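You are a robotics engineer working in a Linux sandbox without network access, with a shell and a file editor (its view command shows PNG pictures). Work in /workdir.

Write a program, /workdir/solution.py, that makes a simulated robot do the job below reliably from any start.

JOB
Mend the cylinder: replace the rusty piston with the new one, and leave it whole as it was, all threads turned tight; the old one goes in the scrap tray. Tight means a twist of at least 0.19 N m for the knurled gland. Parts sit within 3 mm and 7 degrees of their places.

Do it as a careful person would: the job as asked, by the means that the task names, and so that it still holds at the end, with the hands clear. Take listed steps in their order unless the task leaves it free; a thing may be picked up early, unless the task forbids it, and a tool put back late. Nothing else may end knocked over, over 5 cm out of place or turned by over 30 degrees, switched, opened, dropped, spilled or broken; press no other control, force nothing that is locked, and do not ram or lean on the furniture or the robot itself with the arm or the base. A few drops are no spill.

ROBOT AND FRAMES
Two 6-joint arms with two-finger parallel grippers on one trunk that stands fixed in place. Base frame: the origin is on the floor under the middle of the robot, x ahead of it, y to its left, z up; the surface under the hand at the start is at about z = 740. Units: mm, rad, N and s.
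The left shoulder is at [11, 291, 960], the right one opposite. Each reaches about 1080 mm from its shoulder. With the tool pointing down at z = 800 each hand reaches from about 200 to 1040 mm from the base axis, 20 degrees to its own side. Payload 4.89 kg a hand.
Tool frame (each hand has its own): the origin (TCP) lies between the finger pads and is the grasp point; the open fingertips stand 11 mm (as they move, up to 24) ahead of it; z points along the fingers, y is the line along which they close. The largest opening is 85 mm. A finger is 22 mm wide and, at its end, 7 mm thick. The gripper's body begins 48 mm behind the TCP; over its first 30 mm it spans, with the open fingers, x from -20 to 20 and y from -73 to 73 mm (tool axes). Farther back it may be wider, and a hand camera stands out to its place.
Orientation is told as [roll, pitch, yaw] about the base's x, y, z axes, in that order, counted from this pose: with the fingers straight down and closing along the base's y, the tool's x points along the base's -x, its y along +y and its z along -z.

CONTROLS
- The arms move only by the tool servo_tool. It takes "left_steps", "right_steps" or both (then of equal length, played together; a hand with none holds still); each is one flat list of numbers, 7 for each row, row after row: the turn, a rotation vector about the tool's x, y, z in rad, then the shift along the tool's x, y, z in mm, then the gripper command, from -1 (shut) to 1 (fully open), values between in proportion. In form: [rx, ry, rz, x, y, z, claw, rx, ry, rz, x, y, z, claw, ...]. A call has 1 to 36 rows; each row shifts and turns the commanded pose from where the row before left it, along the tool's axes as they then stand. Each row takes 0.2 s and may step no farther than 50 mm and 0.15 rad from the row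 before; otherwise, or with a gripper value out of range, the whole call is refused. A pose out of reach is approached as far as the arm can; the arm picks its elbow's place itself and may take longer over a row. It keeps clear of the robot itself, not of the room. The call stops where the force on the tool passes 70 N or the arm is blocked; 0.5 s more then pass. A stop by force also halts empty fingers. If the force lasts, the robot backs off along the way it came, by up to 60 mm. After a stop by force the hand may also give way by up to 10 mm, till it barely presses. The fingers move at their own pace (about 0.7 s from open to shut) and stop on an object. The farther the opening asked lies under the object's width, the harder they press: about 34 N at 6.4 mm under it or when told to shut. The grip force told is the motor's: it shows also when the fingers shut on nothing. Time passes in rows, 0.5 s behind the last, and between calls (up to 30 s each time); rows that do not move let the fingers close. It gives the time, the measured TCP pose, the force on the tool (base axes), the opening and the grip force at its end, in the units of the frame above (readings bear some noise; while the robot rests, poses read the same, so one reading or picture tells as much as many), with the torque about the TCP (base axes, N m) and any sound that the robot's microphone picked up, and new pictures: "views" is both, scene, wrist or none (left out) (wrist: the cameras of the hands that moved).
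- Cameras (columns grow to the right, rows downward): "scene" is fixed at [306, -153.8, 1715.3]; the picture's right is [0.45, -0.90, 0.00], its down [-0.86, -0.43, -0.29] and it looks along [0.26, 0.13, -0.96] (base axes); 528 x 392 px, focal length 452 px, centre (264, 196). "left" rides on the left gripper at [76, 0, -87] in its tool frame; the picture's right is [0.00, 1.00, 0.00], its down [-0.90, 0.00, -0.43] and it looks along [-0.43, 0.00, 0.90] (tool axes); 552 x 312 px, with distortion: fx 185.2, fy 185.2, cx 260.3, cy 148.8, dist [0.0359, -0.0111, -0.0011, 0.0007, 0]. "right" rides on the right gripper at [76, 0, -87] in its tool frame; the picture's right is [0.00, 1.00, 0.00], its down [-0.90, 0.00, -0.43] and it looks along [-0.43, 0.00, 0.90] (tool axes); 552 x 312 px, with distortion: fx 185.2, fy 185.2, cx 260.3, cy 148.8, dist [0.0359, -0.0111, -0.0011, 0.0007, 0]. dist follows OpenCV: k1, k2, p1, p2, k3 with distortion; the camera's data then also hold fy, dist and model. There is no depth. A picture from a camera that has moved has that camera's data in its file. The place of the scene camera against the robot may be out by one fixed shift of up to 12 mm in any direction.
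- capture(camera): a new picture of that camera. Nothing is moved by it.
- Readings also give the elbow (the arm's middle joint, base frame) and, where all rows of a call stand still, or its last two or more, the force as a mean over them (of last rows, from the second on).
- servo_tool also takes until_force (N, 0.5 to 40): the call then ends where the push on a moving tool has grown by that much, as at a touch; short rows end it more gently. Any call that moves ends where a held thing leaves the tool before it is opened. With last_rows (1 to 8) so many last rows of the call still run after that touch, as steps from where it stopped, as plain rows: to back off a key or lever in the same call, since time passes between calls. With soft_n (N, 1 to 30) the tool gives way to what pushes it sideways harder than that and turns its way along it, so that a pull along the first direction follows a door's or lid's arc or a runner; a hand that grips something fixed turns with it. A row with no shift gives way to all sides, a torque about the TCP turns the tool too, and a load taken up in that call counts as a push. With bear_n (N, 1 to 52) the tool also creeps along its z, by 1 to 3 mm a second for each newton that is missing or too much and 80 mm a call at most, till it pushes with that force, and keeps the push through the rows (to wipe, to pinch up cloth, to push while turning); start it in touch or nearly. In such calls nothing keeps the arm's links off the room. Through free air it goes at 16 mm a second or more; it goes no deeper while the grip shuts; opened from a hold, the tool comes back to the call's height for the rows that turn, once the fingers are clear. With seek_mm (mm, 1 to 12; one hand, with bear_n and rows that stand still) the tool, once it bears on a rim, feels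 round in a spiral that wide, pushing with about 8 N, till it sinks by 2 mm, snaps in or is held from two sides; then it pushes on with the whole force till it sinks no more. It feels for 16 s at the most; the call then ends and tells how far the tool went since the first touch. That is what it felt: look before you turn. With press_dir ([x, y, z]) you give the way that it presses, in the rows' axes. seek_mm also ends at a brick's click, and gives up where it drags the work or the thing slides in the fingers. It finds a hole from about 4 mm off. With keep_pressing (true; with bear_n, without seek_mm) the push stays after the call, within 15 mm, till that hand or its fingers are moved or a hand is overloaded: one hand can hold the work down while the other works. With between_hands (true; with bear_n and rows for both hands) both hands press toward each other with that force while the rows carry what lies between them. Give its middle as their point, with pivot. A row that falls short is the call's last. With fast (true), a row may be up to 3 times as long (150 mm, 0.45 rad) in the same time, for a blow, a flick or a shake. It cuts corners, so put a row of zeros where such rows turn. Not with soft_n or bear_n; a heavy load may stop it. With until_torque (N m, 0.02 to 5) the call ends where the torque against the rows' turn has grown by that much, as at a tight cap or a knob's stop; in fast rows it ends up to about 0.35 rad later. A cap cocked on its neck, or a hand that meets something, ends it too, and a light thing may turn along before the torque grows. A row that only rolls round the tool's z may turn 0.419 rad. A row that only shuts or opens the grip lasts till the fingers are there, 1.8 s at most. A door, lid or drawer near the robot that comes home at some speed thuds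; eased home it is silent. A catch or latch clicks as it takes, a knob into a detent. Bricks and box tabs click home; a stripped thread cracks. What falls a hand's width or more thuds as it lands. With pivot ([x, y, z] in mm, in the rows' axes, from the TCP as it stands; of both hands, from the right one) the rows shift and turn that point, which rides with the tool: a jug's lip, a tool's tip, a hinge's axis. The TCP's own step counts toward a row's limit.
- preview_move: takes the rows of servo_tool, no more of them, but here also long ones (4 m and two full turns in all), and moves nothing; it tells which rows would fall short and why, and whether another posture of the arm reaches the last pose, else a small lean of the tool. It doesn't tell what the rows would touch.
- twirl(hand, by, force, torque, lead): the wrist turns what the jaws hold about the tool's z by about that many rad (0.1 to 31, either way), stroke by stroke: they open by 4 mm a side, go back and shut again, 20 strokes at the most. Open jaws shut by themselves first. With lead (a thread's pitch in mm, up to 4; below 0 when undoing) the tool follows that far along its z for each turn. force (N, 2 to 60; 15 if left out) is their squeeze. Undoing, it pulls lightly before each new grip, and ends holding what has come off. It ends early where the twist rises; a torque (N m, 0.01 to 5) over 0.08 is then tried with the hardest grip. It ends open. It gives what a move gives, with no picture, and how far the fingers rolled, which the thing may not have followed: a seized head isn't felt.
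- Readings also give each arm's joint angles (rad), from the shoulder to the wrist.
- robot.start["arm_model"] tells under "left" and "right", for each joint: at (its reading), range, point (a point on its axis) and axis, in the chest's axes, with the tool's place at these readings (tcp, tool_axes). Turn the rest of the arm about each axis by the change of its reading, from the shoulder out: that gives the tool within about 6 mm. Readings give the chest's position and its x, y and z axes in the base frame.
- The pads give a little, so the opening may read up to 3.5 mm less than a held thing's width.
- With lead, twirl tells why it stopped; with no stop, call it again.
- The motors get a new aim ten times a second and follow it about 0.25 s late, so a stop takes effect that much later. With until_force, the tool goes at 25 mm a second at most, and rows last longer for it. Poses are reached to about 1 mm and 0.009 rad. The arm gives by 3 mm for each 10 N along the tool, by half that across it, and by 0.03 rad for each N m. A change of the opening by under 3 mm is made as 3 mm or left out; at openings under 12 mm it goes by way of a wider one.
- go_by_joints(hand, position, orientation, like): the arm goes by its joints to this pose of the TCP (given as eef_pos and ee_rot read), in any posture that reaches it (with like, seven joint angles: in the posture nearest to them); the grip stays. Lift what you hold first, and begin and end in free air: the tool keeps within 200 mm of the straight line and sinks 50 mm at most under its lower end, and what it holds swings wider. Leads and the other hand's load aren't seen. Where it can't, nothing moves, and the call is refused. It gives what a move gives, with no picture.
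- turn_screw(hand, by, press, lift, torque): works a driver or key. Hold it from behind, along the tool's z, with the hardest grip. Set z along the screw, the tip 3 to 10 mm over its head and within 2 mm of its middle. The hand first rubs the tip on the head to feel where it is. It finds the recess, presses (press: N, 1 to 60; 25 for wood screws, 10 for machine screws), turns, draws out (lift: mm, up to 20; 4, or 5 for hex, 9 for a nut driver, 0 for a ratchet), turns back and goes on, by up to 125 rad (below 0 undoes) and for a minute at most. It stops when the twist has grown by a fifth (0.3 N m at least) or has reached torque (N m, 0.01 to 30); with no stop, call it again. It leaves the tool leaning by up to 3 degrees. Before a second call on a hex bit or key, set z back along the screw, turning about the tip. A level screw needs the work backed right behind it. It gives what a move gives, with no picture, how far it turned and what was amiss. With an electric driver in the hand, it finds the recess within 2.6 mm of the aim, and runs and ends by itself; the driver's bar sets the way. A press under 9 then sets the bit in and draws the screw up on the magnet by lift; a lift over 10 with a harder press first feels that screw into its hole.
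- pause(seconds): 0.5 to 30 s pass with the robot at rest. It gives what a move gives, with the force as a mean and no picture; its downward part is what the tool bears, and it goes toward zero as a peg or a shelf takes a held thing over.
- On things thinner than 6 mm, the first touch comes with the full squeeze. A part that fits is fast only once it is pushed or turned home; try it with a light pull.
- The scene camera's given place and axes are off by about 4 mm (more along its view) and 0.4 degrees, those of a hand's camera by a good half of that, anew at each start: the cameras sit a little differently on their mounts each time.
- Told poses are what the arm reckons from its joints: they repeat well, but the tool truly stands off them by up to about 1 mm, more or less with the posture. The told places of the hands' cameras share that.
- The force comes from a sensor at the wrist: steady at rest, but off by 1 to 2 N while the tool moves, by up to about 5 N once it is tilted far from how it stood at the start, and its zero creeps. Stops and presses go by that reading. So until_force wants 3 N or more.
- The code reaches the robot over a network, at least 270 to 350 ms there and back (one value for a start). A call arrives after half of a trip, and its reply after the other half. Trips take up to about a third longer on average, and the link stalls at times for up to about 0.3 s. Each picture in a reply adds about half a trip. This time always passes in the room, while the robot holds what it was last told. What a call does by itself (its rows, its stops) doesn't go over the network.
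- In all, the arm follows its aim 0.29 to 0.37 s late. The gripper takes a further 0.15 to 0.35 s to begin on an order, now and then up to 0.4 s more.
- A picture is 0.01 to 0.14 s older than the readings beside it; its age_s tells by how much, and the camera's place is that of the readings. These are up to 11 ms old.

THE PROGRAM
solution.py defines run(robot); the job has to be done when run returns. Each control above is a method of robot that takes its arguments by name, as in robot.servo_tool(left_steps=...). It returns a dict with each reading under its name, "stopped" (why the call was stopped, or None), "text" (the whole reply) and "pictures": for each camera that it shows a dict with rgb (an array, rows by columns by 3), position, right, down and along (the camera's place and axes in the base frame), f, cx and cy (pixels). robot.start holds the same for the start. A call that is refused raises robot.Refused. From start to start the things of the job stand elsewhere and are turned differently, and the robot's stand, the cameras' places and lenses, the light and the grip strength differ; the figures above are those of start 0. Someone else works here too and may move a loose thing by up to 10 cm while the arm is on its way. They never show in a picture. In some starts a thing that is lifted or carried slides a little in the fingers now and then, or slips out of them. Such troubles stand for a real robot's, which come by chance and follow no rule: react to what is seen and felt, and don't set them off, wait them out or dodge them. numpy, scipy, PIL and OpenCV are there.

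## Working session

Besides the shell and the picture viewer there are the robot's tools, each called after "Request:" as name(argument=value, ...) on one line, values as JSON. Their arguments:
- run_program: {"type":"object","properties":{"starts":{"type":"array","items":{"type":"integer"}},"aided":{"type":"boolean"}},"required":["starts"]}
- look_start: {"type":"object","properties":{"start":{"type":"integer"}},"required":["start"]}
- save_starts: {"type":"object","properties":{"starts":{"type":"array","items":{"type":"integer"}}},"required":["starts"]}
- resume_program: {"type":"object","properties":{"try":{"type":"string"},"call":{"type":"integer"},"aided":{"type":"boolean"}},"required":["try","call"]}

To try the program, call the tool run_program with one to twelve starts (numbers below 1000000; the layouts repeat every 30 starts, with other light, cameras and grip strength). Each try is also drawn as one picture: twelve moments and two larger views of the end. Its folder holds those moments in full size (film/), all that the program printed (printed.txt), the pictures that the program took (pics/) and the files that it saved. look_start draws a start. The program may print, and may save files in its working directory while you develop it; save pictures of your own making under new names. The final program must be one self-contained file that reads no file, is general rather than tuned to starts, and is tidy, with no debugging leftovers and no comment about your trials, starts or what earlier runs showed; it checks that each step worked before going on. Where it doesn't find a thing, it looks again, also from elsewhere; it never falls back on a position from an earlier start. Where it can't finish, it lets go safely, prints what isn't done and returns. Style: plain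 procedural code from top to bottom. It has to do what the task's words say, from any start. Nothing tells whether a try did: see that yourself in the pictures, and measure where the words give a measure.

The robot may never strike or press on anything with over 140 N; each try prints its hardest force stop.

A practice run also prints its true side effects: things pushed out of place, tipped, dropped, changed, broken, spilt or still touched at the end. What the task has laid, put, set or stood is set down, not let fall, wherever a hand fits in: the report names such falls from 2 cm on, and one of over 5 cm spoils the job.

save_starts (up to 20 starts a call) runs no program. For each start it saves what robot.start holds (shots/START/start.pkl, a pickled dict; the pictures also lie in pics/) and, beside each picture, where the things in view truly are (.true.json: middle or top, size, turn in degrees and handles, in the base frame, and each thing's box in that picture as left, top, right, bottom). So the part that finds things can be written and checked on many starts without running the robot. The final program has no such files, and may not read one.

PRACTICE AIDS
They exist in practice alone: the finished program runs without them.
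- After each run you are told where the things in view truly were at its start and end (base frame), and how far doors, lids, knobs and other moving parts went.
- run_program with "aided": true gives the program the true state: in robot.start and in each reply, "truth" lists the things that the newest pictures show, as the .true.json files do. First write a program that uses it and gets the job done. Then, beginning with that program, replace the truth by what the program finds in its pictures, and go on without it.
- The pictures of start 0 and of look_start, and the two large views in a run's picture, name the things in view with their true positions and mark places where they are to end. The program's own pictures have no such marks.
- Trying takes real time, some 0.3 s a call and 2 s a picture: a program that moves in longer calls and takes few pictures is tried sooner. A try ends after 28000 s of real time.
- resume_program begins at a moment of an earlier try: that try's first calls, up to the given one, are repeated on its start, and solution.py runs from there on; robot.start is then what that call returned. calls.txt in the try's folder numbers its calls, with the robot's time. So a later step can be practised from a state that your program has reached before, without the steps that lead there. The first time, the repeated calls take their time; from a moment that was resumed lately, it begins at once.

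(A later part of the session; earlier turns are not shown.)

View /workdir/v0.png

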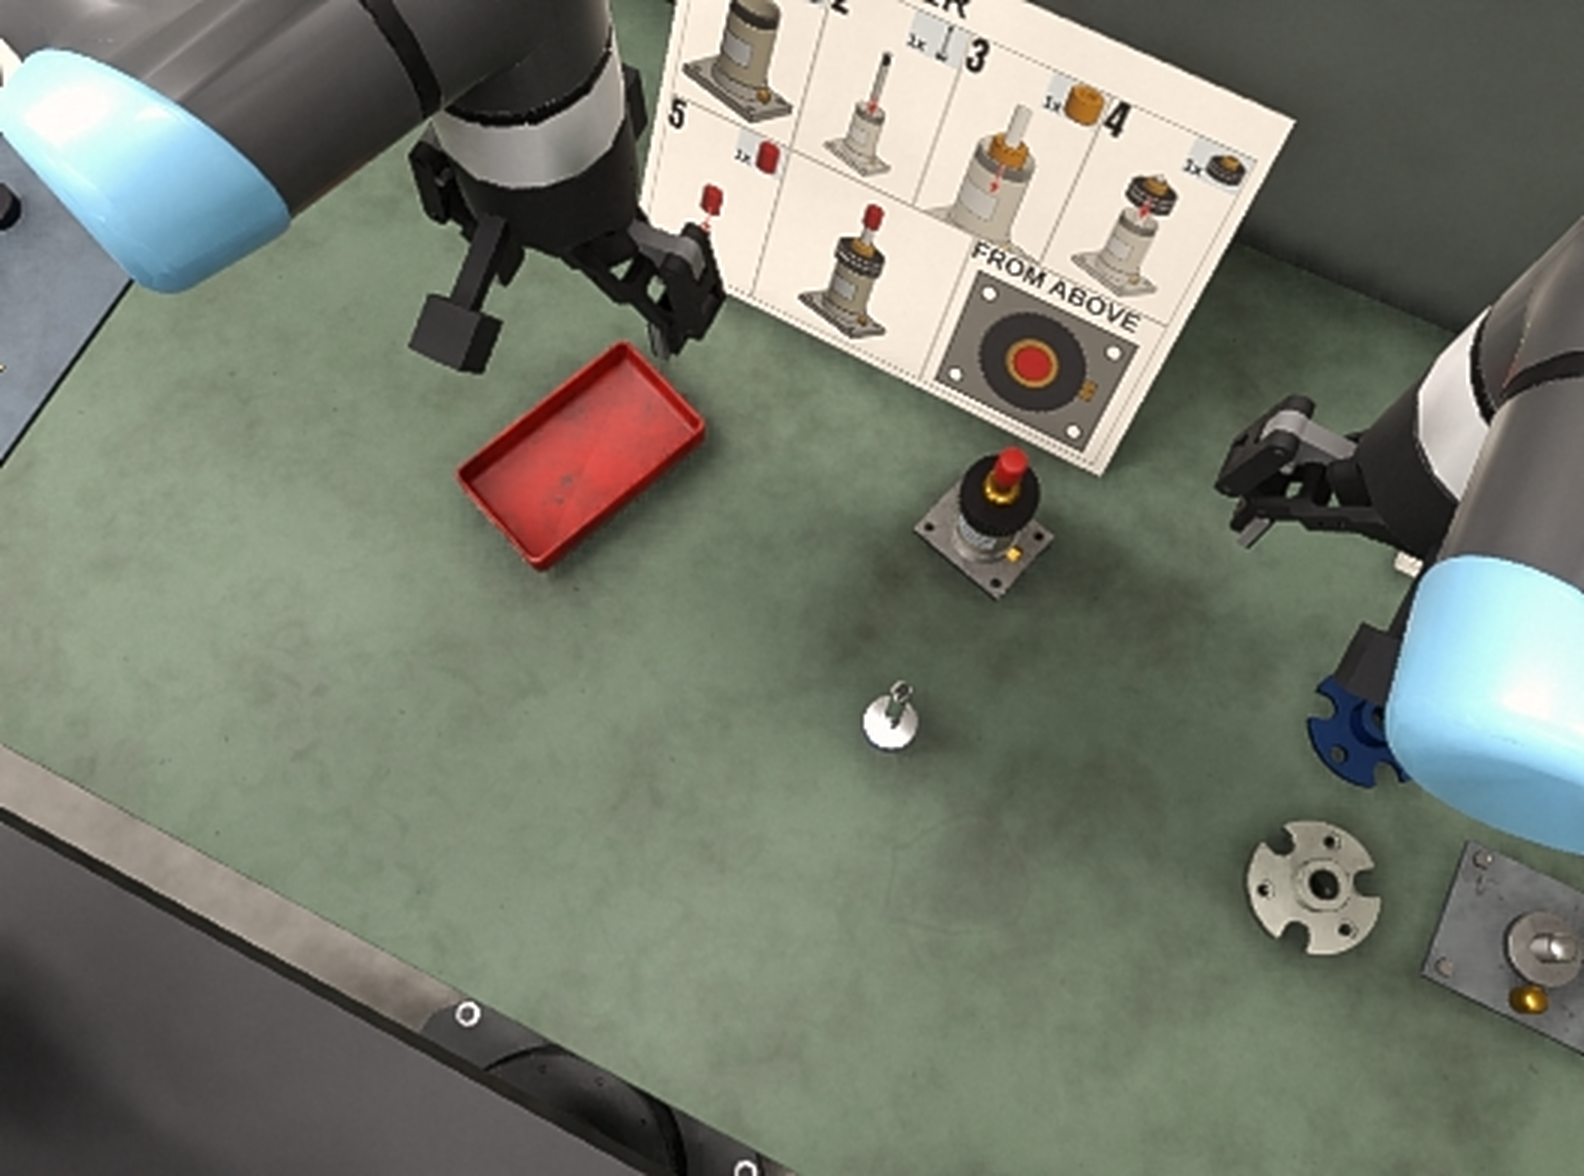

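```bash
cd /workdir; cat > tmp1.py <<'E'
import pickle,json,numpy as np
from PIL import Image
for i in range(30):
    s=pickle.load(open(f'shots/{i}/start.pkl','rb'))
    th={}
    for c in ['scene','left','right']:
        for t in json.load(open(f'shots/{i}/pics/000_{c}.true.json'))['things']:
            if 'centre' in t: th[t['name']]=t
    print(i,s['left_eef_pos'],s['right_eef_pos'],s['pictures']['scene']['position'])
    for n,t in th.items(): print('    ',n,t['centre'],t['size'],t['yaw'],t['foot_top_z'])
for g in range(3):
    W=Image.new('RGB',(528*4,392*3))
    for j in range(12):
        i=g*12+j
        if i<30: W.paste(Image.open(f'shots/{i}/pics/000_scene.png'),(528*(j%4),392*(j//4)))
    W.save(f'm{g}.png')
E
python3 tmp1.py
```

```text
0 [553.3, 90.1, 1121.9] [579.9, -291.6, 1144.2] [ 306.  -153.8 1715.3]
     cylinder barrel [669.0, -129.0, 784.0] [84.0, 68.0, 88.0] -106.0 [740.0, 828.0]
     new piston [502.0, -129.0, 803.0] [39.0, 39.0, 126.0] 3.0 [740.0, 866.0]
     thread guard [669.0, -129.0, 881.0] [19.0, 19.0, 23.0] -106.0 [870.0, 893.0]
     knurled gland [669.0, -129.0, 832.0] [56.0, 56.0, 31.0] -106.0 [816.0, 847.0]
     rusty piston [669.0, -129.0, 825.0] [39.0, 39.0, 126.0] -106.0 [762.0, 888.0]
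     scrap tray [585.0, 172.0, 755.0] [100.0, 170.0, 30.0] -112.0 [740.0, 770.0]
     thick lobed hub [531.0, -445.0, 756.0] [92.0, 91.0, 32.0] -90.0 [740.0, 772.0]
     leaflet [856.0, 15.0, 873.0] [420.0, 193.0, 265.0] -92.0 [740.0, 1005.0]
     thin lobed hub [661.0, -444.0, 756.0] [92.0, 91.0, 32.0] -55.0 [740.0, 772.0]
1 [538.9, 155.0, 1122.3] [474.0, -403.9, 1087.7] [ 323.4 -341.7 1724.5]
     cylinder barrel [618.0, -188.0, 784.0] [84.0, 68.0, 88.0] -126.0 [740.0, 828.0]
     new piston [572.0, -80.0, 803.0] [39.0, 39.0, 126.0] 37.0 [740.0, 866.0]
     thread guard [618.0, -188.0, 881.0] [19.0, 19.0, 23.0] -126.0 [870.0, 893.0]
     knurled gland [618.0, -188.0, 832.0] [56.0, 56.0, 31.0] -126.0 [816.0, 847.0]
     rusty piston [618.0, -188.0, 825.0] [39.0, 39.0, 126.0] -126.0 [762.0, 888.0]
     thick lobed hub [531.0, -445.0, 756.0] [92.0, 91.0, 32.0] -90.0 [740.0, 772.0]
     scrap tray [505.0, 193.0, 755.0] [100.0, 170.0, 30.0] -81.0 [740.0, 770.0]
     thin lobed hub [661.0, -444.0, 756.0] [92.0, 91.0, 32.0] -55.0 [740.0, 772.0]
     leaflet [847.0, 68.0, 873.0] [420.0, 193.0, 265.0] -82.0 [740.0, 1005.0]
     flex disc [695.0, -575.0, 746.0] [83.0, 92.0, 12.0] -90.0 [740.0, 752.0]
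2 [541.3, 145.7, 1088.7] [585.7, -265.2, 1067.7] [ 218.2 -109.3 1698.3]
     cylinder barrel [503.0, -33.0, 784.0] [84.0, 68.0, 88.0] -104.0 [740.0, 828.0]
     new piston [770.0, -114.0, 803.0] [39.0, 39.0, 126.0] -85.0 [740.0, 866.0]
     thread guard [503.0, -33.0, 881.0] [19.0, 19.0, 23.0] -104.0 [870.0, 893.0]
     knurled gland [503.0, -33.0, 832.0] [56.0, 56.0, 31.0] -104.0 [816.0, 847.0]
     rusty piston [503.0, -33.0, 825.0] [39.0, 39.0, 126.0] -104.0 [762.0, 888.0]
     scrap tray [691.0, 148.0, 755.0] [100.0, 170.0, 30.0] -82.0 [740.0, 770.0]
     thick lobed hub [581.0, -495.0, 756.0] [92.0, 91.0, 32.0] -90.0 [740.0, 772.0]
     thin lobed hub [710.0, -495.0, 756.0] [92.0, 91.0, 32.0] -55.0 [740.0, 772.0]
3 [530.2, 182.1, 1130.8] [558.5, -310.4, 1069.5] [ 321.   -91.7 1732.3]
     cylinder barrel [625.0, -78.0, 784.0] [84.0, 68.0, 88.0] -68.0 [740.0, 828.0]
     new piston [504.0, -118.0, 803.0] [39.0, 39.0, 126.0] -92.0 [740.0, 866.0]
     thread guard [625.0, -78.0, 881.0] [19.0, 19.0, 23.0] -68.0 [870.0, 893.0]
     knurled gland [625.0, -78.0, 832.0] [56.0, 56.0, 31.0] -68.0 [816.0, 847.0]
     rusty piston [625.0, -78.0, 825.0] [39.0, 39.0, 126.0] -68.0 [762.0, 888.0]
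     thick lobed hub [581.0, -495.0, 756.0] [92.0, 91.0, 32.0] -90.0 [740.0, 772.0]
     scrap tray [588.0, 114.0, 755.0] [100.0, 170.0, 30.0] -109.0 [740.0, 770.0]
     thin lobed hub [710.0, -495.0, 756.0] [92.0, 91.0, 32.0] -55.0 [740.0, 772.0]
     leaflet [877.0, -104.0, 873.0] [420.0, 193.0, 265.0] -90.0 [740.0, 1005.0]
4 [631.7, 224.9, 1105.0] [481.4, -286.6, 1117.1] [ 233.8   16.2 1705.7]
     cylinder barrel [570.0, -69.0, 784.0] [84.0, 68.0, 88.0] -169.0 [740.0, 828.0]
     new piston [468.0, -164.0, 803.0] [39.0, 39.0, 126.0] -84.0 [740.0, 866.0]
     thread guard [570.0, -69.0, 881.0] [19.0, 19.0, 23.0] -169.0 [870.0, 893.0]
     knurled gland [570.0, -69.0, 832.0] [56.0, 56.0, 31.0] -169.0 [816.0, 847.0]
     rusty piston [570.0, -69.0, 825.0] [39.0, 39.0, 126.0] -169.0 [762.0, 888.0]
     scrap tray [584.0, 211.0, 755.0] [100.0, 170.0, 30.0] -114.0 [740.0, 770.0]
     thick lobed hub [531.0, -445.0, 756.0] [92.0, 91.0, 32.0] -90.0 [740.0, 772.0]
     leaflet [827.0, -1.0, 873.0] [420.0, 193.0, 265.0] -97.0 [740.0, 1005.0]
     thin lobed hub [661.0, -444.0, 756.0] [92.0, 91.0, 32.0] -55.0 [740.0, 772.0]
5 [472.6, 39.6, 1133.9] [548.2, -420.0, 1079.9] [ 340.  -193.6 1707. ]
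     cylinder barrel [553.0, -176.0, 784.0] [84.0, 68.0, 88.0] -126.0 [740.0, 828.0]
     new piston [572.0, -30.0, 803.0] [39.0, 39.0, 126.0] 130.0 [740.0, 866.0]
     thread guard [553.0, -176.0, 881.0] [19.0, 19.0, 23.0] -126.0 [870.0, 893.0]
     knurled gland [553.0, -176.0, 832.0] [56.0, 56.0, 31.0] -126.0 [816.0, 847.0]
     rusty piston [553.0, -176.0, 825.0] [39.0, 39.0, 126.0] -126.0 [762.0, 888.0]
     thick lobed hub [581.0, -445.0, 756.0] [92.0, 91.0, 32.0] -90.0 [740.0, 772.0]
     thin lobed hub [710.0, -445.0, 756.0] [92.0, 91.0, 32.0] -55.0 [740.0, 772.0]
     flex disc [745.0, -575.0, 746.0] [83.0, 92.0, 12.0] -90.0 [740.0, 752.0]
     scrap tray [644.0, 81.0, 755.0] [100.0, 170.0, 30.0] -80.0 [740.0, 770.0]
     spacer bush [610.0, -715.0, 748.0] [19.0, 19.0, 16.0] -90.0 [740.0, 756.0]
     flange screw [688.0, -707.0, 763.0] [18.0, 18.0, 35.0] -90.0 [746.0, 781.0]
6 [551.6, 98.6, 1118.0] [684.4, -410.9, 1044.2] [ 152.7 -213.2 2118.2]
     cylinder barrel [609.0, -180.0, 784.0] [84.0, 68.0, 88.0] -55.0 [740.0, 828.0]
     new piston [501.0, -71.0, 803.0] [39.0, 39.0, 126.0] 144.0 [740.0, 866.0]
     thread guard [609.0, -180.0, 881.0] [19.0, 19.0, 23.0] -55.0 [870.0, 893.0]
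     knurled gland [609.0, -180.0, 832.0] [56.0, 56.0, 31.0] -55.0 [816.0, 847.0]
     rusty piston [609.0, -180.0, 825.0] [39.0, 39.0, 126.0] -55.0 [762.0, 888.0]
     thin lobed hub [710.0, -445.0, 756.0] [92.0, 91.0, 32.0] -55.0 [740.0, 772.0]
     thick lobed hub [581.0, -445.0, 756.0] [92.0, 91.0, 32.0] -90.0 [740.0, 772.0]
     flex disc [745.0, -575.0, 746.0] [83.0, 92.0, 12.0] -90.0 [740.0, 752.0]
     leaflet [929.0, -630.0, 873.0] [420.0, 193.0, 265.0] -90.0 [740.0, 1005.0]
     scrap tray [665.0, 176.0, 755.0] [100.0, 170.0, 30.0] -114.0 [740.0, 770.0]
     flange screw [736.0, -755.0, 763.0] [18.0, 18.0, 35.0] -90.0 [746.0, 781.0]
     spacer bush [610.0, -715.0, 748.0] [19.0, 19.0, 16.0] -90.0 [740.0, 756.0]
7 [470.1, 66.2, 1129.8] [593.3, -473.0, 1106.1] [ 191.6 -954.7 1117.8]
     cylinder barrel [614.0, -163.0, 784.0] [84.0, 68.0, 88.0] -61.0 [740.0, 828.0]
     new piston [522.0, -146.0, 803.0] [39.0, 39.0, 126.0] 115.0 [740.0, 866.0]
     thread guard [614.0, -163.0, 881.0] [19.0, 19.0, 23.0] -61.0 [870.0, 893.0]
     knurled gland [614.0, -163.0, 832.0] [56.0, 56.0, 31.0] -61.0 [816.0, 847.0]
     rusty piston [614.0, -163.0, 825.0] [39.0, 39.0, 126.0] -61.0 [762.0, 888.0]
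     thick lobed hub [531.0, -445.0, 756.0] [92.0, 91.0, 32.0] -90.0 [740.0, 772.0]
     thin lobed hub [660.0, -445.0, 756.0] [92.0, 91.0, 32.0] -55.0 [740.0, 772.0]
     scrap tray [477.0, 65.0, 755.0] [100.0, 170.0, 30.0] -109.0 [740.0, 770.0]
     flex disc [695.0, -575.0, 746.0] [83.0, 92.0, 12.0] -90.0 [740.0, 752.0]
     flange screw [638.0, -755.0, 763.0] [18.0, 18.0, 35.0] -90.0 [746.0, 781.0]
     leaflet [879.0, -630.0, 873.0] [420.0, 193.0, 265.0] -90.0 [740.0, 1005.0]
     spacer bush [505.0, -715.0, 748.0] [19.0, 19.0, 16.0] -90.0 [740.0, 756.0]
8 [489.1, 273.5, 1083.2] [552.4, -94.9, 1121.9] [ 227.2  -73.6 1713.7]
     cylinder barrel [462.0, 99.0, 784.0] [84.0, 68.0, 88.0] -131.0 [740.0, 828.0]
     new piston [553.0, -107.0, 803.0] [39.0, 39.0, 126.0] -55.0 [740.0, 866.0]
     thread guard [462.0, 99.0, 881.0] [19.0, 19.0, 23.0] -131.0 [870.0, 893.0]
     knurled gland [462.0, 99.0, 832.0] [56.0, 56.0, 31.0] -131.0 [816.0, 847.0]
     rusty piston [462.0, 99.0, 825.0] [39.0, 39.0, 126.0] -131.0 [762.0, 888.0]
     scrap tray [636.0, 94.0, 755.0] [100.0, 170.0, 30.0] -175.0 [740.0, 770.0]
     leaflet [864.0, 7.0, 873.0] [420.0, 193.0, 265.0] -92.0 [740.0, 1005.0]
     thick lobed hub [531.0, -345.0, 756.0] [92.0, 91.0, 32.0] -90.0 [740.0, 772.0]
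9 [472.4, 38.2, 1099.9] [482.2, -459.4, 1064.6] [ 192.  -327.5 1790.2]
     cylinder barrel [418.0, -210.0, 784.0] [84.0, 68.0, 88.0] -129.0 [740.0, 828.0]
     new piston [584.0, -210.0, 803.0] [39.0, 39.0, 126.0] 134.0 [740.0, 866.0]
     thread guard [418.0, -210.0, 881.0] [19.0, 19.0, 23.0] -129.0 [870.0, 893.0]
     knurled gland [418.0, -210.0, 832.0] [56.0, 56.0, 31.0] -129.0 [816.0, 847.0]
     rusty piston [418.0, -210.0, 825.0] [39.0, 39.0, 126.0] -129.0 [762.0, 888.0]
     thick lobed hub [531.0, -495.0, 756.0] [92.0, 91.0, 32.0] -90.0 [740.0, 772.0]
     scrap tray [511.0, -29.0, 755.0] [100.0, 170.0, 30.0] -70.0 [740.0, 770.0]
     thin lobed hub [661.0, -494.0, 756.0] [92.0, 91.0, 32.0] -55.0 [740.0, 772.0]
     leaflet [790.0, 34.0, 873.0] [420.0, 193.0, 265.0] -97.0 [740.0, 1005.0]
     flex disc [695.0, -625.0, 746.0] [83.0, 92.0, 12.0] -90.0 [740.0, 752.0]
     spacer bush [560.0, -765.0, 748.0] [19.0, 19.0, 16.0] -90.0 [740.0, 756.0]
     flange screw [638.0, -757.0, 763.0] [18.0, 18.0, 35.0] -90.0 [746.0, 781.0]
10 [583.1, 194.0, 1148.7] [560.1, -296.7, 1074.8] [ 333.4  -78.3 1755.3]
     cylinder barrel [596.0, -78.0, 784.0] [84.0, 68.0, 88.0] -118.0 [740.0, 828.0]
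     new piston [602.0, -189.0, 803.0] [39.0, 39.0, 126.0] 148.0 [740.0, 866.0]
     thread guard [596.0, -78.0, 881.0] [19.0, 19.0, 23.0] -118.0 [870.0, 893.0]
     knurled gland [596.0, -78.0, 832.0] [56.0, 56.0, 31.0] -118.0 [816.0, 847.0]
     rusty piston [596.0, -78.0, 825.0] [39.0, 39.0, 126.0] -118.0 [762.0, 888.0]
     leaflet [853.0, -157.0, 873.0] [420.0, 193.0, 265.0] -82.0 [740.0, 1005.0]
     thick lobed hub [531.0, -545.0, 756.0] [92.0, 91.0, 32.0] -90.0 [740.0, 772.0]
     scrap tray [545.0, 79.0, 755.0] [100.0, 170.0, 30.0] -75.0 [740.0, 770.0]
     thin lobed hub [660.0, -545.0, 756.0] [92.0, 91.0, 32.0] -55.0 [740.0, 772.0]
11 [519.5, 211.6, 1149.2] [484.6, -281.6, 1143.4] [ 198.4   65.6 1702.9]
     cylinder barrel [463.0, -80.0, 784.0] [84.0, 68.0, 88.0] -58.0 [740.0, 828.0]
     new piston [558.0, 28.0, 803.0] [39.0, 39.0, 126.0] -104.0 [740.0, 866.0]
     thread guard [463.0, -80.0, 881.0] [19.0, 19.0, 23.0] -58.0 [870.0, 893.0]
     knurled gland [463.0, -80.0, 832.0] [56.0, 56.0, 31.0] -58.0 [816.0, 847.0]
     rusty piston [463.0, -80.0, 825.0] [39.0, 39.0, 126.0] -58.0 [762.0, 888.0]
     scrap tray [562.0, 238.0, 755.0] [100.0, 170.0, 30.0] -91.0 [740.0, 770.0]
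     thick lobed hub [531.0, -395.0, 756.0] [92.0, 91.0, 32.0] -90.0 [740.0, 772.0]
     thin lobed hub [660.0, -395.0, 756.0] [92.0, 91.0, 32.0] -55.0 [740.0, 772.0]
12 [558.0, 207.4, 1133.5] [653.6, -264.4, 1095.5] [ 1.7430e+02 -7.0000e-01  1.7167e+03]
     cylinder barrel [630.0, -9.0, 784.0] [84.0, 68.0, 88.0] -123.0 [740.0, 828.0]
     new piston [485.0, -163.0, 803.0] [39.0, 39.0, 126.0] -156.0 [740.0, 866.0]
     thread guard [630.0, -9.0, 881.0] [19.0, 19.0, 23.0] -123.0 [870.0, 893.0]
     knurled gland [630.0, -9.0, 832.0] [56.0, 56.0, 31.0] -123.0 [816.0, 847.0]
     rusty piston [630.0, -9.0, 825.0] [39.0, 39.0, 126.0] -123.0 [762.0, 888.0]
     scrap tray [539.0, 143.0, 755.0] [100.0, 170.0, 30.0] -84.0 [740.0, 770.0]
     thin lobed hub [661.0, -444.0, 756.0] [92.0, 91.0, 32.0] -55.0 [740.0, 772.0]
     thick lobed hub [531.0, -445.0, 756.0] [92.0, 91.0, 32.0] -90.0 [740.0, 772.0]
     leaflet [844.0, 63.0, 873.0] [420.0, 193.0, 265.0] -91.0 [740.0, 1005.0]
13 [638.5, 341.3, 1049.3] [592.9, -256.1, 1069.2] [ 447.1   95.  1751. ]
     cylinder barrel [553.0, 57.0, 784.0] [84.0, 68.0, 88.0] -120.0 [740.0, 828.0]
     new piston [636.0, -166.0, 803.0] [39.0, 39.0, 126.0] -62.0 [740.0, 866.0]
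     thread guard [553.0, 57.0, 881.0] [19.0, 19.0, 23.0] -120.0 [870.0, 893.0]
     knurled gland [553.0, 57.0, 832.0] [56.0, 56.0, 31.0] -120.0 [816.0, 847.0]
     rusty piston [553.0, 57.0, 825.0] [39.0, 39.0, 126.0] -120.0 [762.0, 888.0]
     thick lobed hub [631.0, -395.0, 756.0] [92.0, 91.0, 32.0] -90.0 [740.0, 772.0]
     scrap tray [701.0, 143.0, 755.0] [100.0, 170.0, 30.0] -5.0 [740.0, 770.0]
     thin lobed hub [760.0, -395.0, 756.0] [92.0, 91.0, 32.0] -55.0 [740.0, 772.0]
14 [465.8, 89.0, 1150.4] [488.2, -442.5, 1054.7] [ 358.4  -87.6 1796.9]
     cylinder barrel [695.0, -225.0, 784.0] [84.0, 68.0, 88.0] -112.0 [740.0, 828.0]
     new piston [540.0, -213.0, 803.0] [39.0, 39.0, 126.0] 2.0 [740.0, 866.0]
     thread guard [695.0, -225.0, 881.0] [19.0, 19.0, 23.0] -112.0 [870.0, 893.0]
     knurled gland [695.0, -225.0, 832.0] [56.0, 56.0, 31.0] -112.0 [816.0, 847.0]
     rusty piston [695.0, -225.0, 825.0] [39.0, 39.0, 126.0] -112.0 [762.0, 888.0]
     thick lobed hub [631.0, -545.0, 756.0] [92.0, 91.0, 32.0] -90.0 [740.0, 772.0]
     thin lobed hub [761.0, -544.0, 756.0] [92.0, 91.0, 32.0] -55.0 [740.0, 772.0]
     scrap tray [595.0, -58.0, 755.0] [100.0, 170.0, 30.0] -96.0 [740.0, 770.0]
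15 [530.5, 294.0, 1064.5] [653.5, -284.7, 1081.8] [ 420.1   20.9 1734.8]
     cylinder barrel [658.0, -19.0, 784.0] [84.0, 68.0, 88.0] -71.0 [740.0, 828.0]
     new piston [672.0, 90.0, 803.0] [39.0, 39.0, 126.0] -154.0 [740.0, 866.0]
     thread guard [658.0, -19.0, 881.0] [19.0, 19.0, 23.0] -71.0 [870.0, 893.0]
     knurled gland [658.0, -19.0, 832.0] [56.0, 56.0, 31.0] -71.0 [816.0, 847.0]
     rusty piston [658.0, -19.0, 825.0] [39.0, 39.0, 126.0] -71.0 [762.0, 888.0]
     scrap tray [658.0, 235.0, 755.0] [100.0, 170.0, 30.0] -63.0 [740.0, 770.0]
     thin lobed hub [710.0, -395.0, 756.0] [92.0, 91.0, 32.0] -55.0 [740.0, 772.0]
     thick lobed hub [581.0, -395.0, 756.0] [92.0, 91.0, 32.0] -90.0 [740.0, 772.0]
     flex disc [745.0, -525.0, 746.0] [83.0, 92.0, 12.0] -90.0 [740.0, 752.0]
     leaflet [910.0, -53.0, 873.0] [420.0, 193.0, 265.0] -94.0 [740.0, 1005.0]
16 [619.7, 202.1, 1073.6] [593.4, -292.0, 1089.2] [ 332.1   -1.8 1751.5]
     cylinder barrel [603.0, -113.0, 784.0] [84.0, 68.0, 88.0] -100.0 [740.0, 828.0]
     new piston [477.0, -13.0, 803.0] [39.0, 39.0, 126.0] 156.0 [740.0, 866.0]
     thread guard [603.0, -113.0, 881.0] [19.0, 19.0, 23.0] -100.0 [870.0, 893.0]
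     knurled gland [603.0, -113.0, 832.0] [56.0, 56.0, 31.0] -100.0 [816.0, 847.0]
     rusty piston [603.0, -113.0, 825.0] [39.0, 39.0, 126.0] -100.0 [762.0, 888.0]
     leaflet [834.0, 75.0, 873.0] [420.0, 193.0, 265.0] -83.0 [740.0, 1005.0]
     scrap tray [490.0, 130.0, 755.0] [100.0, 170.0, 30.0] -113.0 [740.0, 770.0]
     thick lobed hub [531.0, -445.0, 756.0] [92.0, 91.0, 32.0] -90.0 [740.0, 772.0]
     thin lobed hub [661.0, -444.0, 756.0] [92.0, 91.0, 32.0] -55.0 [740.0, 772.0]
17 [484.0, 282.8, 1142.9] [563.7, -206.5, 1132.6] [ 281.  -204.1 1697.3]
     cylinder barrel [451.0, 17.0, 784.0] [84.0, 68.0, 88.0] -72.0 [740.0, 828.0]
     new piston [570.0, -48.0, 803.0] [39.0, 39.0, 126.0] -115.0 [740.0, 866.0]
     thread guard [451.0, 17.0, 881.0] [19.0, 19.0, 23.0] -72.0 [870.0, 893.0]
     knurled gland [451.0, 17.0, 832.0] [56.0, 56.0, 31.0] -72.0 [816.0, 847.0]
     rusty piston [451.0, 17.0, 825.0] [39.0, 39.0, 126.0] -72.0 [762.0, 888.0]
     scrap tray [590.0, 168.0, 755.0] [100.0, 170.0, 30.0] -101.0 [740.0, 770.0]
     thick lobed hub [531.0, -395.0, 756.0] [92.0, 91.0, 32.0] -90.0 [740.0, 772.0]
     thin lobed hub [660.0, -395.0, 756.0] [92.0, 91.0, 32.0] -55.0 [740.0, 772.0]
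18 [552.7, 88.3, 1097.0] [621.0, -445.8, 1141.7] [ 390.2 -790.8 1399.4]
     cylinder barrel [588.0, -116.0, 784.0] [84.0, 68.0, 88.0] -94.0 [740.0, 828.0]
     new piston [567.0, -325.0, 803.0] [39.0, 39.0, 126.0] -172.0 [740.0, 866.0]
     thread guard [588.0, -116.0, 881.0] [19.0, 19.0, 23.0] -94.0 [870.0, 893.0]
     knurled gland [588.0, -116.0, 832.0] [56.0, 56.0, 31.0] -94.0 [816.0, 847.0]
     rusty piston [588.0, -116.0, 825.0] [39.0, 39.0, 126.0] -94.0 [762.0, 888.0]
     scrap tray [635.0, 55.0, 755.0] [100.0, 170.0, 30.0] -115.0 [740.0, 770.0]
     thick lobed hub [581.0, -545.0, 756.0] [92.0, 91.0, 32.0] -90.0 [740.0, 772.0]
     thin lobed hub [710.0, -545.0, 756.0] [92.0, 91.0, 32.0] -55.0 [740.0, 772.0]
19 [524.1, 198.3, 1050.4] [554.5, -230.5, 1136.5] [ 263.8 -126.9 1662.4]
     cylinder barrel [659.0, -34.0, 784.0] [84.0, 68.0, 88.0] -154.0 [740.0, 828.0]
     new piston [548.0, -137.0, 803.0] [39.0, 39.0, 126.0] 70.0 [740.0, 866.0]
     thread guard [659.0, -34.0, 881.0] [19.0, 19.0, 23.0] -154.0 [870.0, 893.0]
     knurled gland [659.0, -34.0, 832.0] [56.0, 56.0, 31.0] -154.0 [816.0, 847.0]
     rusty piston [659.0, -34.0, 825.0] [39.0, 39.0, 126.0] -154.0 [762.0, 888.0]
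     scrap tray [569.0, 149.0, 755.0] [100.0, 170.0, 30.0] -86.0 [740.0, 770.0]
     leaflet [850.0, -7.0, 873.0] [420.0, 193.0, 265.0] -91.0 [740.0, 1005.0]
     thick lobed hub [531.0, -445.0, 756.0] [92.0, 91.0, 32.0] -90.0 [740.0, 772.0]
20 [539.6, 318.4, 1148.2] [525.6, -194.2, 1079.1] [  94.6  -20.5 2039.8]
     cylinder barrel [574.0, 104.0, 784.0] [84.0, 68.0, 88.0] -90.0 [740.0, 828.0]
     new piston [535.0, -20.0, 803.0] [39.0, 39.0, 126.0] -90.0 [740.0, 866.0]
     thread guard [574.0, 104.0, 881.0] [19.0, 19.0, 23.0] -90.0 [870.0, 893.0]
     knurled gland [574.0, 104.0, 832.0] [56.0, 56.0, 31.0] -90.0 [816.0, 847.0]
     rusty piston [574.0, 104.0, 825.0] [39.0, 39.0, 126.0] -90.0 [762.0, 888.0]
     scrap tray [680.0, -58.0, 755.0] [100.0, 170.0, 30.0] 94.0 [740.0, 770.0]
     thick lobed hub [581.0, -395.0, 756.0] [92.0, 91.0, 32.0] -90.0 [740.0, 772.0]
     thin lobed hub [710.0, -395.0, 756.0] [92.0, 91.0, 32.0] -55.0 [740.0, 772.0]
21 [588.5, 380.6, 1056.6] [541.3, -146.7, 1139.1] [ 330.4  245.9 1703.6]
     cylinder barrel [569.0, 53.0, 784.0] [84.0, 68.0, 88.0] -103.0 [740.0, 828.0]
     new piston [523.0, -67.0, 803.0] [39.0, 39.0, 126.0] -125.0 [740.0, 866.0]
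     thread guard [569.0, 53.0, 881.0] [19.0, 19.0, 23.0] -103.0 [870.0, 893.0]
     knurled gland [569.0, 53.0, 832.0] [56.0, 56.0, 31.0] -103.0 [816.0, 847.0]
     rusty piston [569.0, 53.0, 825.0] [39.0, 39.0, 126.0] -103.0 [762.0, 888.0]
     scrap tray [539.0, 191.0, 755.0] [100.0, 170.0, 30.0] -81.0 [740.0, 770.0]
     leaflet [886.0, 135.0, 873.0] [420.0, 193.0, 265.0] -80.0 [740.0, 1005.0]
22 [596.2, 214.8, 1135.2] [616.9, -393.4, 1153.1] [ 266.5    5.5 1761.2]
     cylinder barrel [542.0, -91.0, 784.0] [84.0, 68.0, 88.0] -87.0 [740.0, 828.0]
     new piston [514.0, 13.0, 803.0] [39.0, 39.0, 126.0] 81.0 [740.0, 866.0]
     thread guard [542.0, -91.0, 881.0] [19.0, 19.0, 23.0] -87.0 [870.0, 893.0]
     knurled gland [542.0, -91.0, 832.0] [56.0, 56.0, 31.0] -87.0 [816.0, 847.0]
     rusty piston [542.0, -91.0, 825.0] [39.0, 39.0, 126.0] -87.0 [762.0, 888.0]
     scrap tray [507.0, 198.0, 755.0] [100.0, 170.0, 30.0] -85.0 [740.0, 770.0]
     thin lobed hub [660.0, -445.0, 756.0] [92.0, 91.0, 32.0] -55.0 [740.0, 772.0]
     thick lobed hub [531.0, -445.0, 756.0] [92.0, 91.0, 32.0] -90.0 [740.0, 772.0]
     leaflet [872.0, 49.0, 873.0] [420.0, 193.0, 265.0] -91.0 [740.0, 1005.0]
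23 [554.2, 83.4, 1111.5] [655.5, -441.7, 1043.3] [ 251.2 -198.3 1804.8]
     cylinder barrel [616.0, -138.0, 784.0] [84.0, 68.0, 88.0] -81.0 [740.0, 828.0]
     new piston [361.0, -178.0, 803.0] [39.0, 39.0, 126.0] 135.0 [740.0, 866.0]
     thread guard [616.0, -138.0, 881.0] [19.0, 19.0, 23.0] -81.0 [870.0, 893.0]
     knurled gland [616.0, -138.0, 832.0] [56.0, 56.0, 31.0] -81.0 [816.0, 847.0]
     rusty piston [616.0, -138.0, 825.0] [39.0, 39.0, 126.0] -81.0 [762.0, 888.0]
     thin lobed hub [660.0, -545.0, 756.0] [92.0, 91.0, 32.0] -55.0 [740.0, 772.0]
     leaflet [879.0, -730.0, 873.0] [420.0, 193.0, 265.0] -90.0 [740.0, 1005.0]
     thick lobed hub [531.0, -545.0, 756.0] [92.0, 91.0, 32.0] -90.0 [740.0, 772.0]
     scrap tray [494.0, 63.0, 755.0] [100.0, 170.0, 30.0] -93.0 [740.0, 770.0]
     flex disc [695.0, -675.0, 746.0] [83.0, 92.0, 12.0] -90.0 [740.0, 752.0]
24 [559.5, 29.7, 1053.2] [530.0, -502.6, 1066.5] [ 345.3 -135.2 1799. ]
     cylinder barrel [626.0, -235.0, 784.0] [84.0, 68.0, 88.0] -78.0 [740.0, 828.0]
     new piston [678.0, -52.0, 803.0] [39.0, 39.0, 126.0] 15.0 [740.0, 866.0]
     thread guard [626.0, -235.0, 881.0] [19.0, 19.0, 23.0] -78.0 [870.0, 893.0]
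     knurled gland [626.0, -235.0, 832.0] [56.0, 56.0, 31.0] -78.0 [816.0, 847.0]
     rusty piston [626.0, -235.0, 825.0] [39.0, 39.0, 126.0] -78.0 [762.0, 888.0]
     scrap tray [599.0, 45.0, 755.0] [100.0, 170.0, 30.0] -88.0 [740.0, 770.0]
     thick lobed hub [581.0, -495.0, 756.0] [92.0, 91.0, 32.0] -90.0 [740.0, 772.0]
     thin lobed hub [711.0, -494.0, 756.0] [92.0, 91.0, 32.0] -55.0 [740.0, 772.0]
     leaflet [891.0, 6.0, 873.0] [420.0, 193.0, 265.0] -98.0 [740.0, 1005.0]
     flex disc [745.0, -625.0, 746.0] [83.0, 92.0, 12.0] -90.0 [740.0, 752.0]
     spacer bush [555.0, -815.0, 748.0] [19.0, 19.0, 16.0] -90.0 [740.0, 756.0]
     flange screw [736.0, -757.0, 763.0] [18.0, 18.0, 35.0] -90.0 [746.0, 781.0]
25 [539.3, 150.4, 1072.7] [523.0, -326.2, 1070.4] [ 239.4   63.6 1705. ]
     cylinder barrel [693.0, -83.0, 784.0] [84.0, 68.0, 88.0] -109.0 [740.0, 828.0]
     new piston [524.0, -99.0, 803.0] [39.0, 39.0, 126.0] 152.0 [740.0, 866.0]
     thread guard [693.0, -83.0, 881.0] [19.0, 19.0, 23.0] -109.0 [870.0, 893.0]
     knurled gland [693.0, -83.0, 832.0] [56.0, 56.0, 31.0] -109.0 [816.0, 847.0]
     rusty piston [693.0, -83.0, 825.0] [39.0, 39.0, 126.0] -109.0 [762.0, 888.0]
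     scrap tray [626.0, 105.0, 755.0] [100.0, 170.0, 30.0] -111.0 [740.0, 770.0]
     thick lobed hub [581.0, -495.0, 756.0] [92.0, 91.0, 32.0] -90.0 [740.0, 772.0]
     thin lobed hub [710.0, -495.0, 756.0] [92.0, 91.0, 32.0] -55.0 [740.0, 772.0]
     leaflet [862.0, -161.0, 873.0] [420.0, 193.0, 265.0] -91.0 [740.0, 1005.0]
26 [618.3, 316.9, 1066.8] [525.9, -194.3, 1105.8] [ 307.7  111.2 1702.7]
     cylinder barrel [710.0, -41.0, 784.0] [84.0, 68.0, 88.0] -113.0 [740.0, 828.0]
     new piston [611.0, -7.0, 803.0] [39.0, 39.0, 126.0] -110.0 [740.0, 866.0]
     thread guard [710.0, -41.0, 881.0] [19.0, 19.0, 23.0] -113.0 [870.0, 893.0]
     knurled gland [710.0, -41.0, 832.0] [56.0, 56.0, 31.0] -113.0 [816.0, 847.0]
     rusty piston [710.0, -41.0, 825.0] [39.0, 39.0, 126.0] -113.0 [762.0, 888.0]
     scrap tray [650.0, 307.0, 755.0] [100.0, 170.0, 30.0] -96.0 [740.0, 770.0]
     thick lobed hub [631.0, -345.0, 756.0] [92.0, 91.0, 32.0] -90.0 [740.0, 772.0]
27 [662.2, 204.2, 1050.6] [595.1, -366.6, 1123.2] [  82.8  604.9 1189.4]
     cylinder barrel [580.0, -66.0, 784.0] [84.0, 68.0, 88.0] -74.0 [740.0, 828.0]
     new piston [655.0, -179.0, 803.0] [39.0, 39.0, 126.0] 151.0 [740.0, 866.0]
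     thread guard [580.0, -66.0, 881.0] [19.0, 19.0, 23.0] -74.0 [870.0, 893.0]
     knurled gland [580.0, -66.0, 832.0] [56.0, 56.0, 31.0] -74.0 [816.0, 847.0]
     rusty piston [580.0, -66.0, 825.0] [39.0, 39.0, 126.0] -74.0 [762.0, 888.0]
     scrap tray [608.0, 132.0, 755.0] [100.0, 170.0, 30.0] -79.0 [740.0, 770.0]
     leaflet [854.0, 83.0, 873.0] [420.0, 193.0, 265.0] -96.0 [740.0, 1005.0]
     thick lobed hub [531.0, -445.0, 756.0] [92.0, 91.0, 32.0] -90.0 [740.0, 772.0]
     thin lobed hub [661.0, -444.0, 756.0] [92.0, 91.0, 32.0] -55.0 [740.0, 772.0]
     flex disc [695.0, -575.0, 746.0] [83.0, 92.0, 12.0] -90.0 [740.0, 752.0]
28 [561.5, 280.0, 1093.9] [567.3, -203.6, 1128.3] [ 173.8 -115.5 2001. ]
     cylinder barrel [584.0, -29.0, 784.0] [84.0, 68.0, 88.0] -60.0 [740.0, 828.0]
     new piston [578.0, -126.0, 803.0] [39.0, 39.0, 126.0] -37.0 [740.0, 866.0]
     thread guard [584.0, -29.0, 881.0] [19.0, 19.0, 23.0] -60.0 [870.0, 893.0]
     knurled gland [584.0, -29.0, 832.0] [56.0, 56.0, 31.0] -60.0 [816.0, 847.0]
     rusty piston [584.0, -29.0, 825.0] [39.0, 39.0, 126.0] -60.0 [762.0, 888.0]
     scrap tray [605.0, 198.0, 755.0] [100.0, 170.0, 30.0] -101.0 [740.0, 770.0]
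     leaflet [828.0, -13.0, 873.0] [420.0, 193.0, 265.0] -90.0 [740.0, 1005.0]
29 [608.0, 249.3, 1145.9] [487.2, -277.4, 1143.4] [ 380.2  -55.4 1751.3]
     cylinder barrel [580.0, -44.0, 784.0] [84.0, 68.0, 88.0] -14.0 [740.0, 828.0]
     new piston [573.0, -152.0, 803.0] [39.0, 39.0, 126.0] -105.0 [740.0, 866.0]
     thread guard [580.0, -44.0, 881.0] [19.0, 19.0, 23.0] -14.0 [870.0, 893.0]
     knurled gland [580.0, -44.0, 832.0] [56.0, 56.0, 31.0] -14.0 [816.0, 847.0]
     rusty piston [580.0, -44.0, 825.0] [39.0, 39.0, 126.0] -14.0 [762.0, 888.0]
     scrap tray [682.0, 121.0, 755.0] [100.0, 170.0, 30.0] -61.0 [740.0, 770.0]
```

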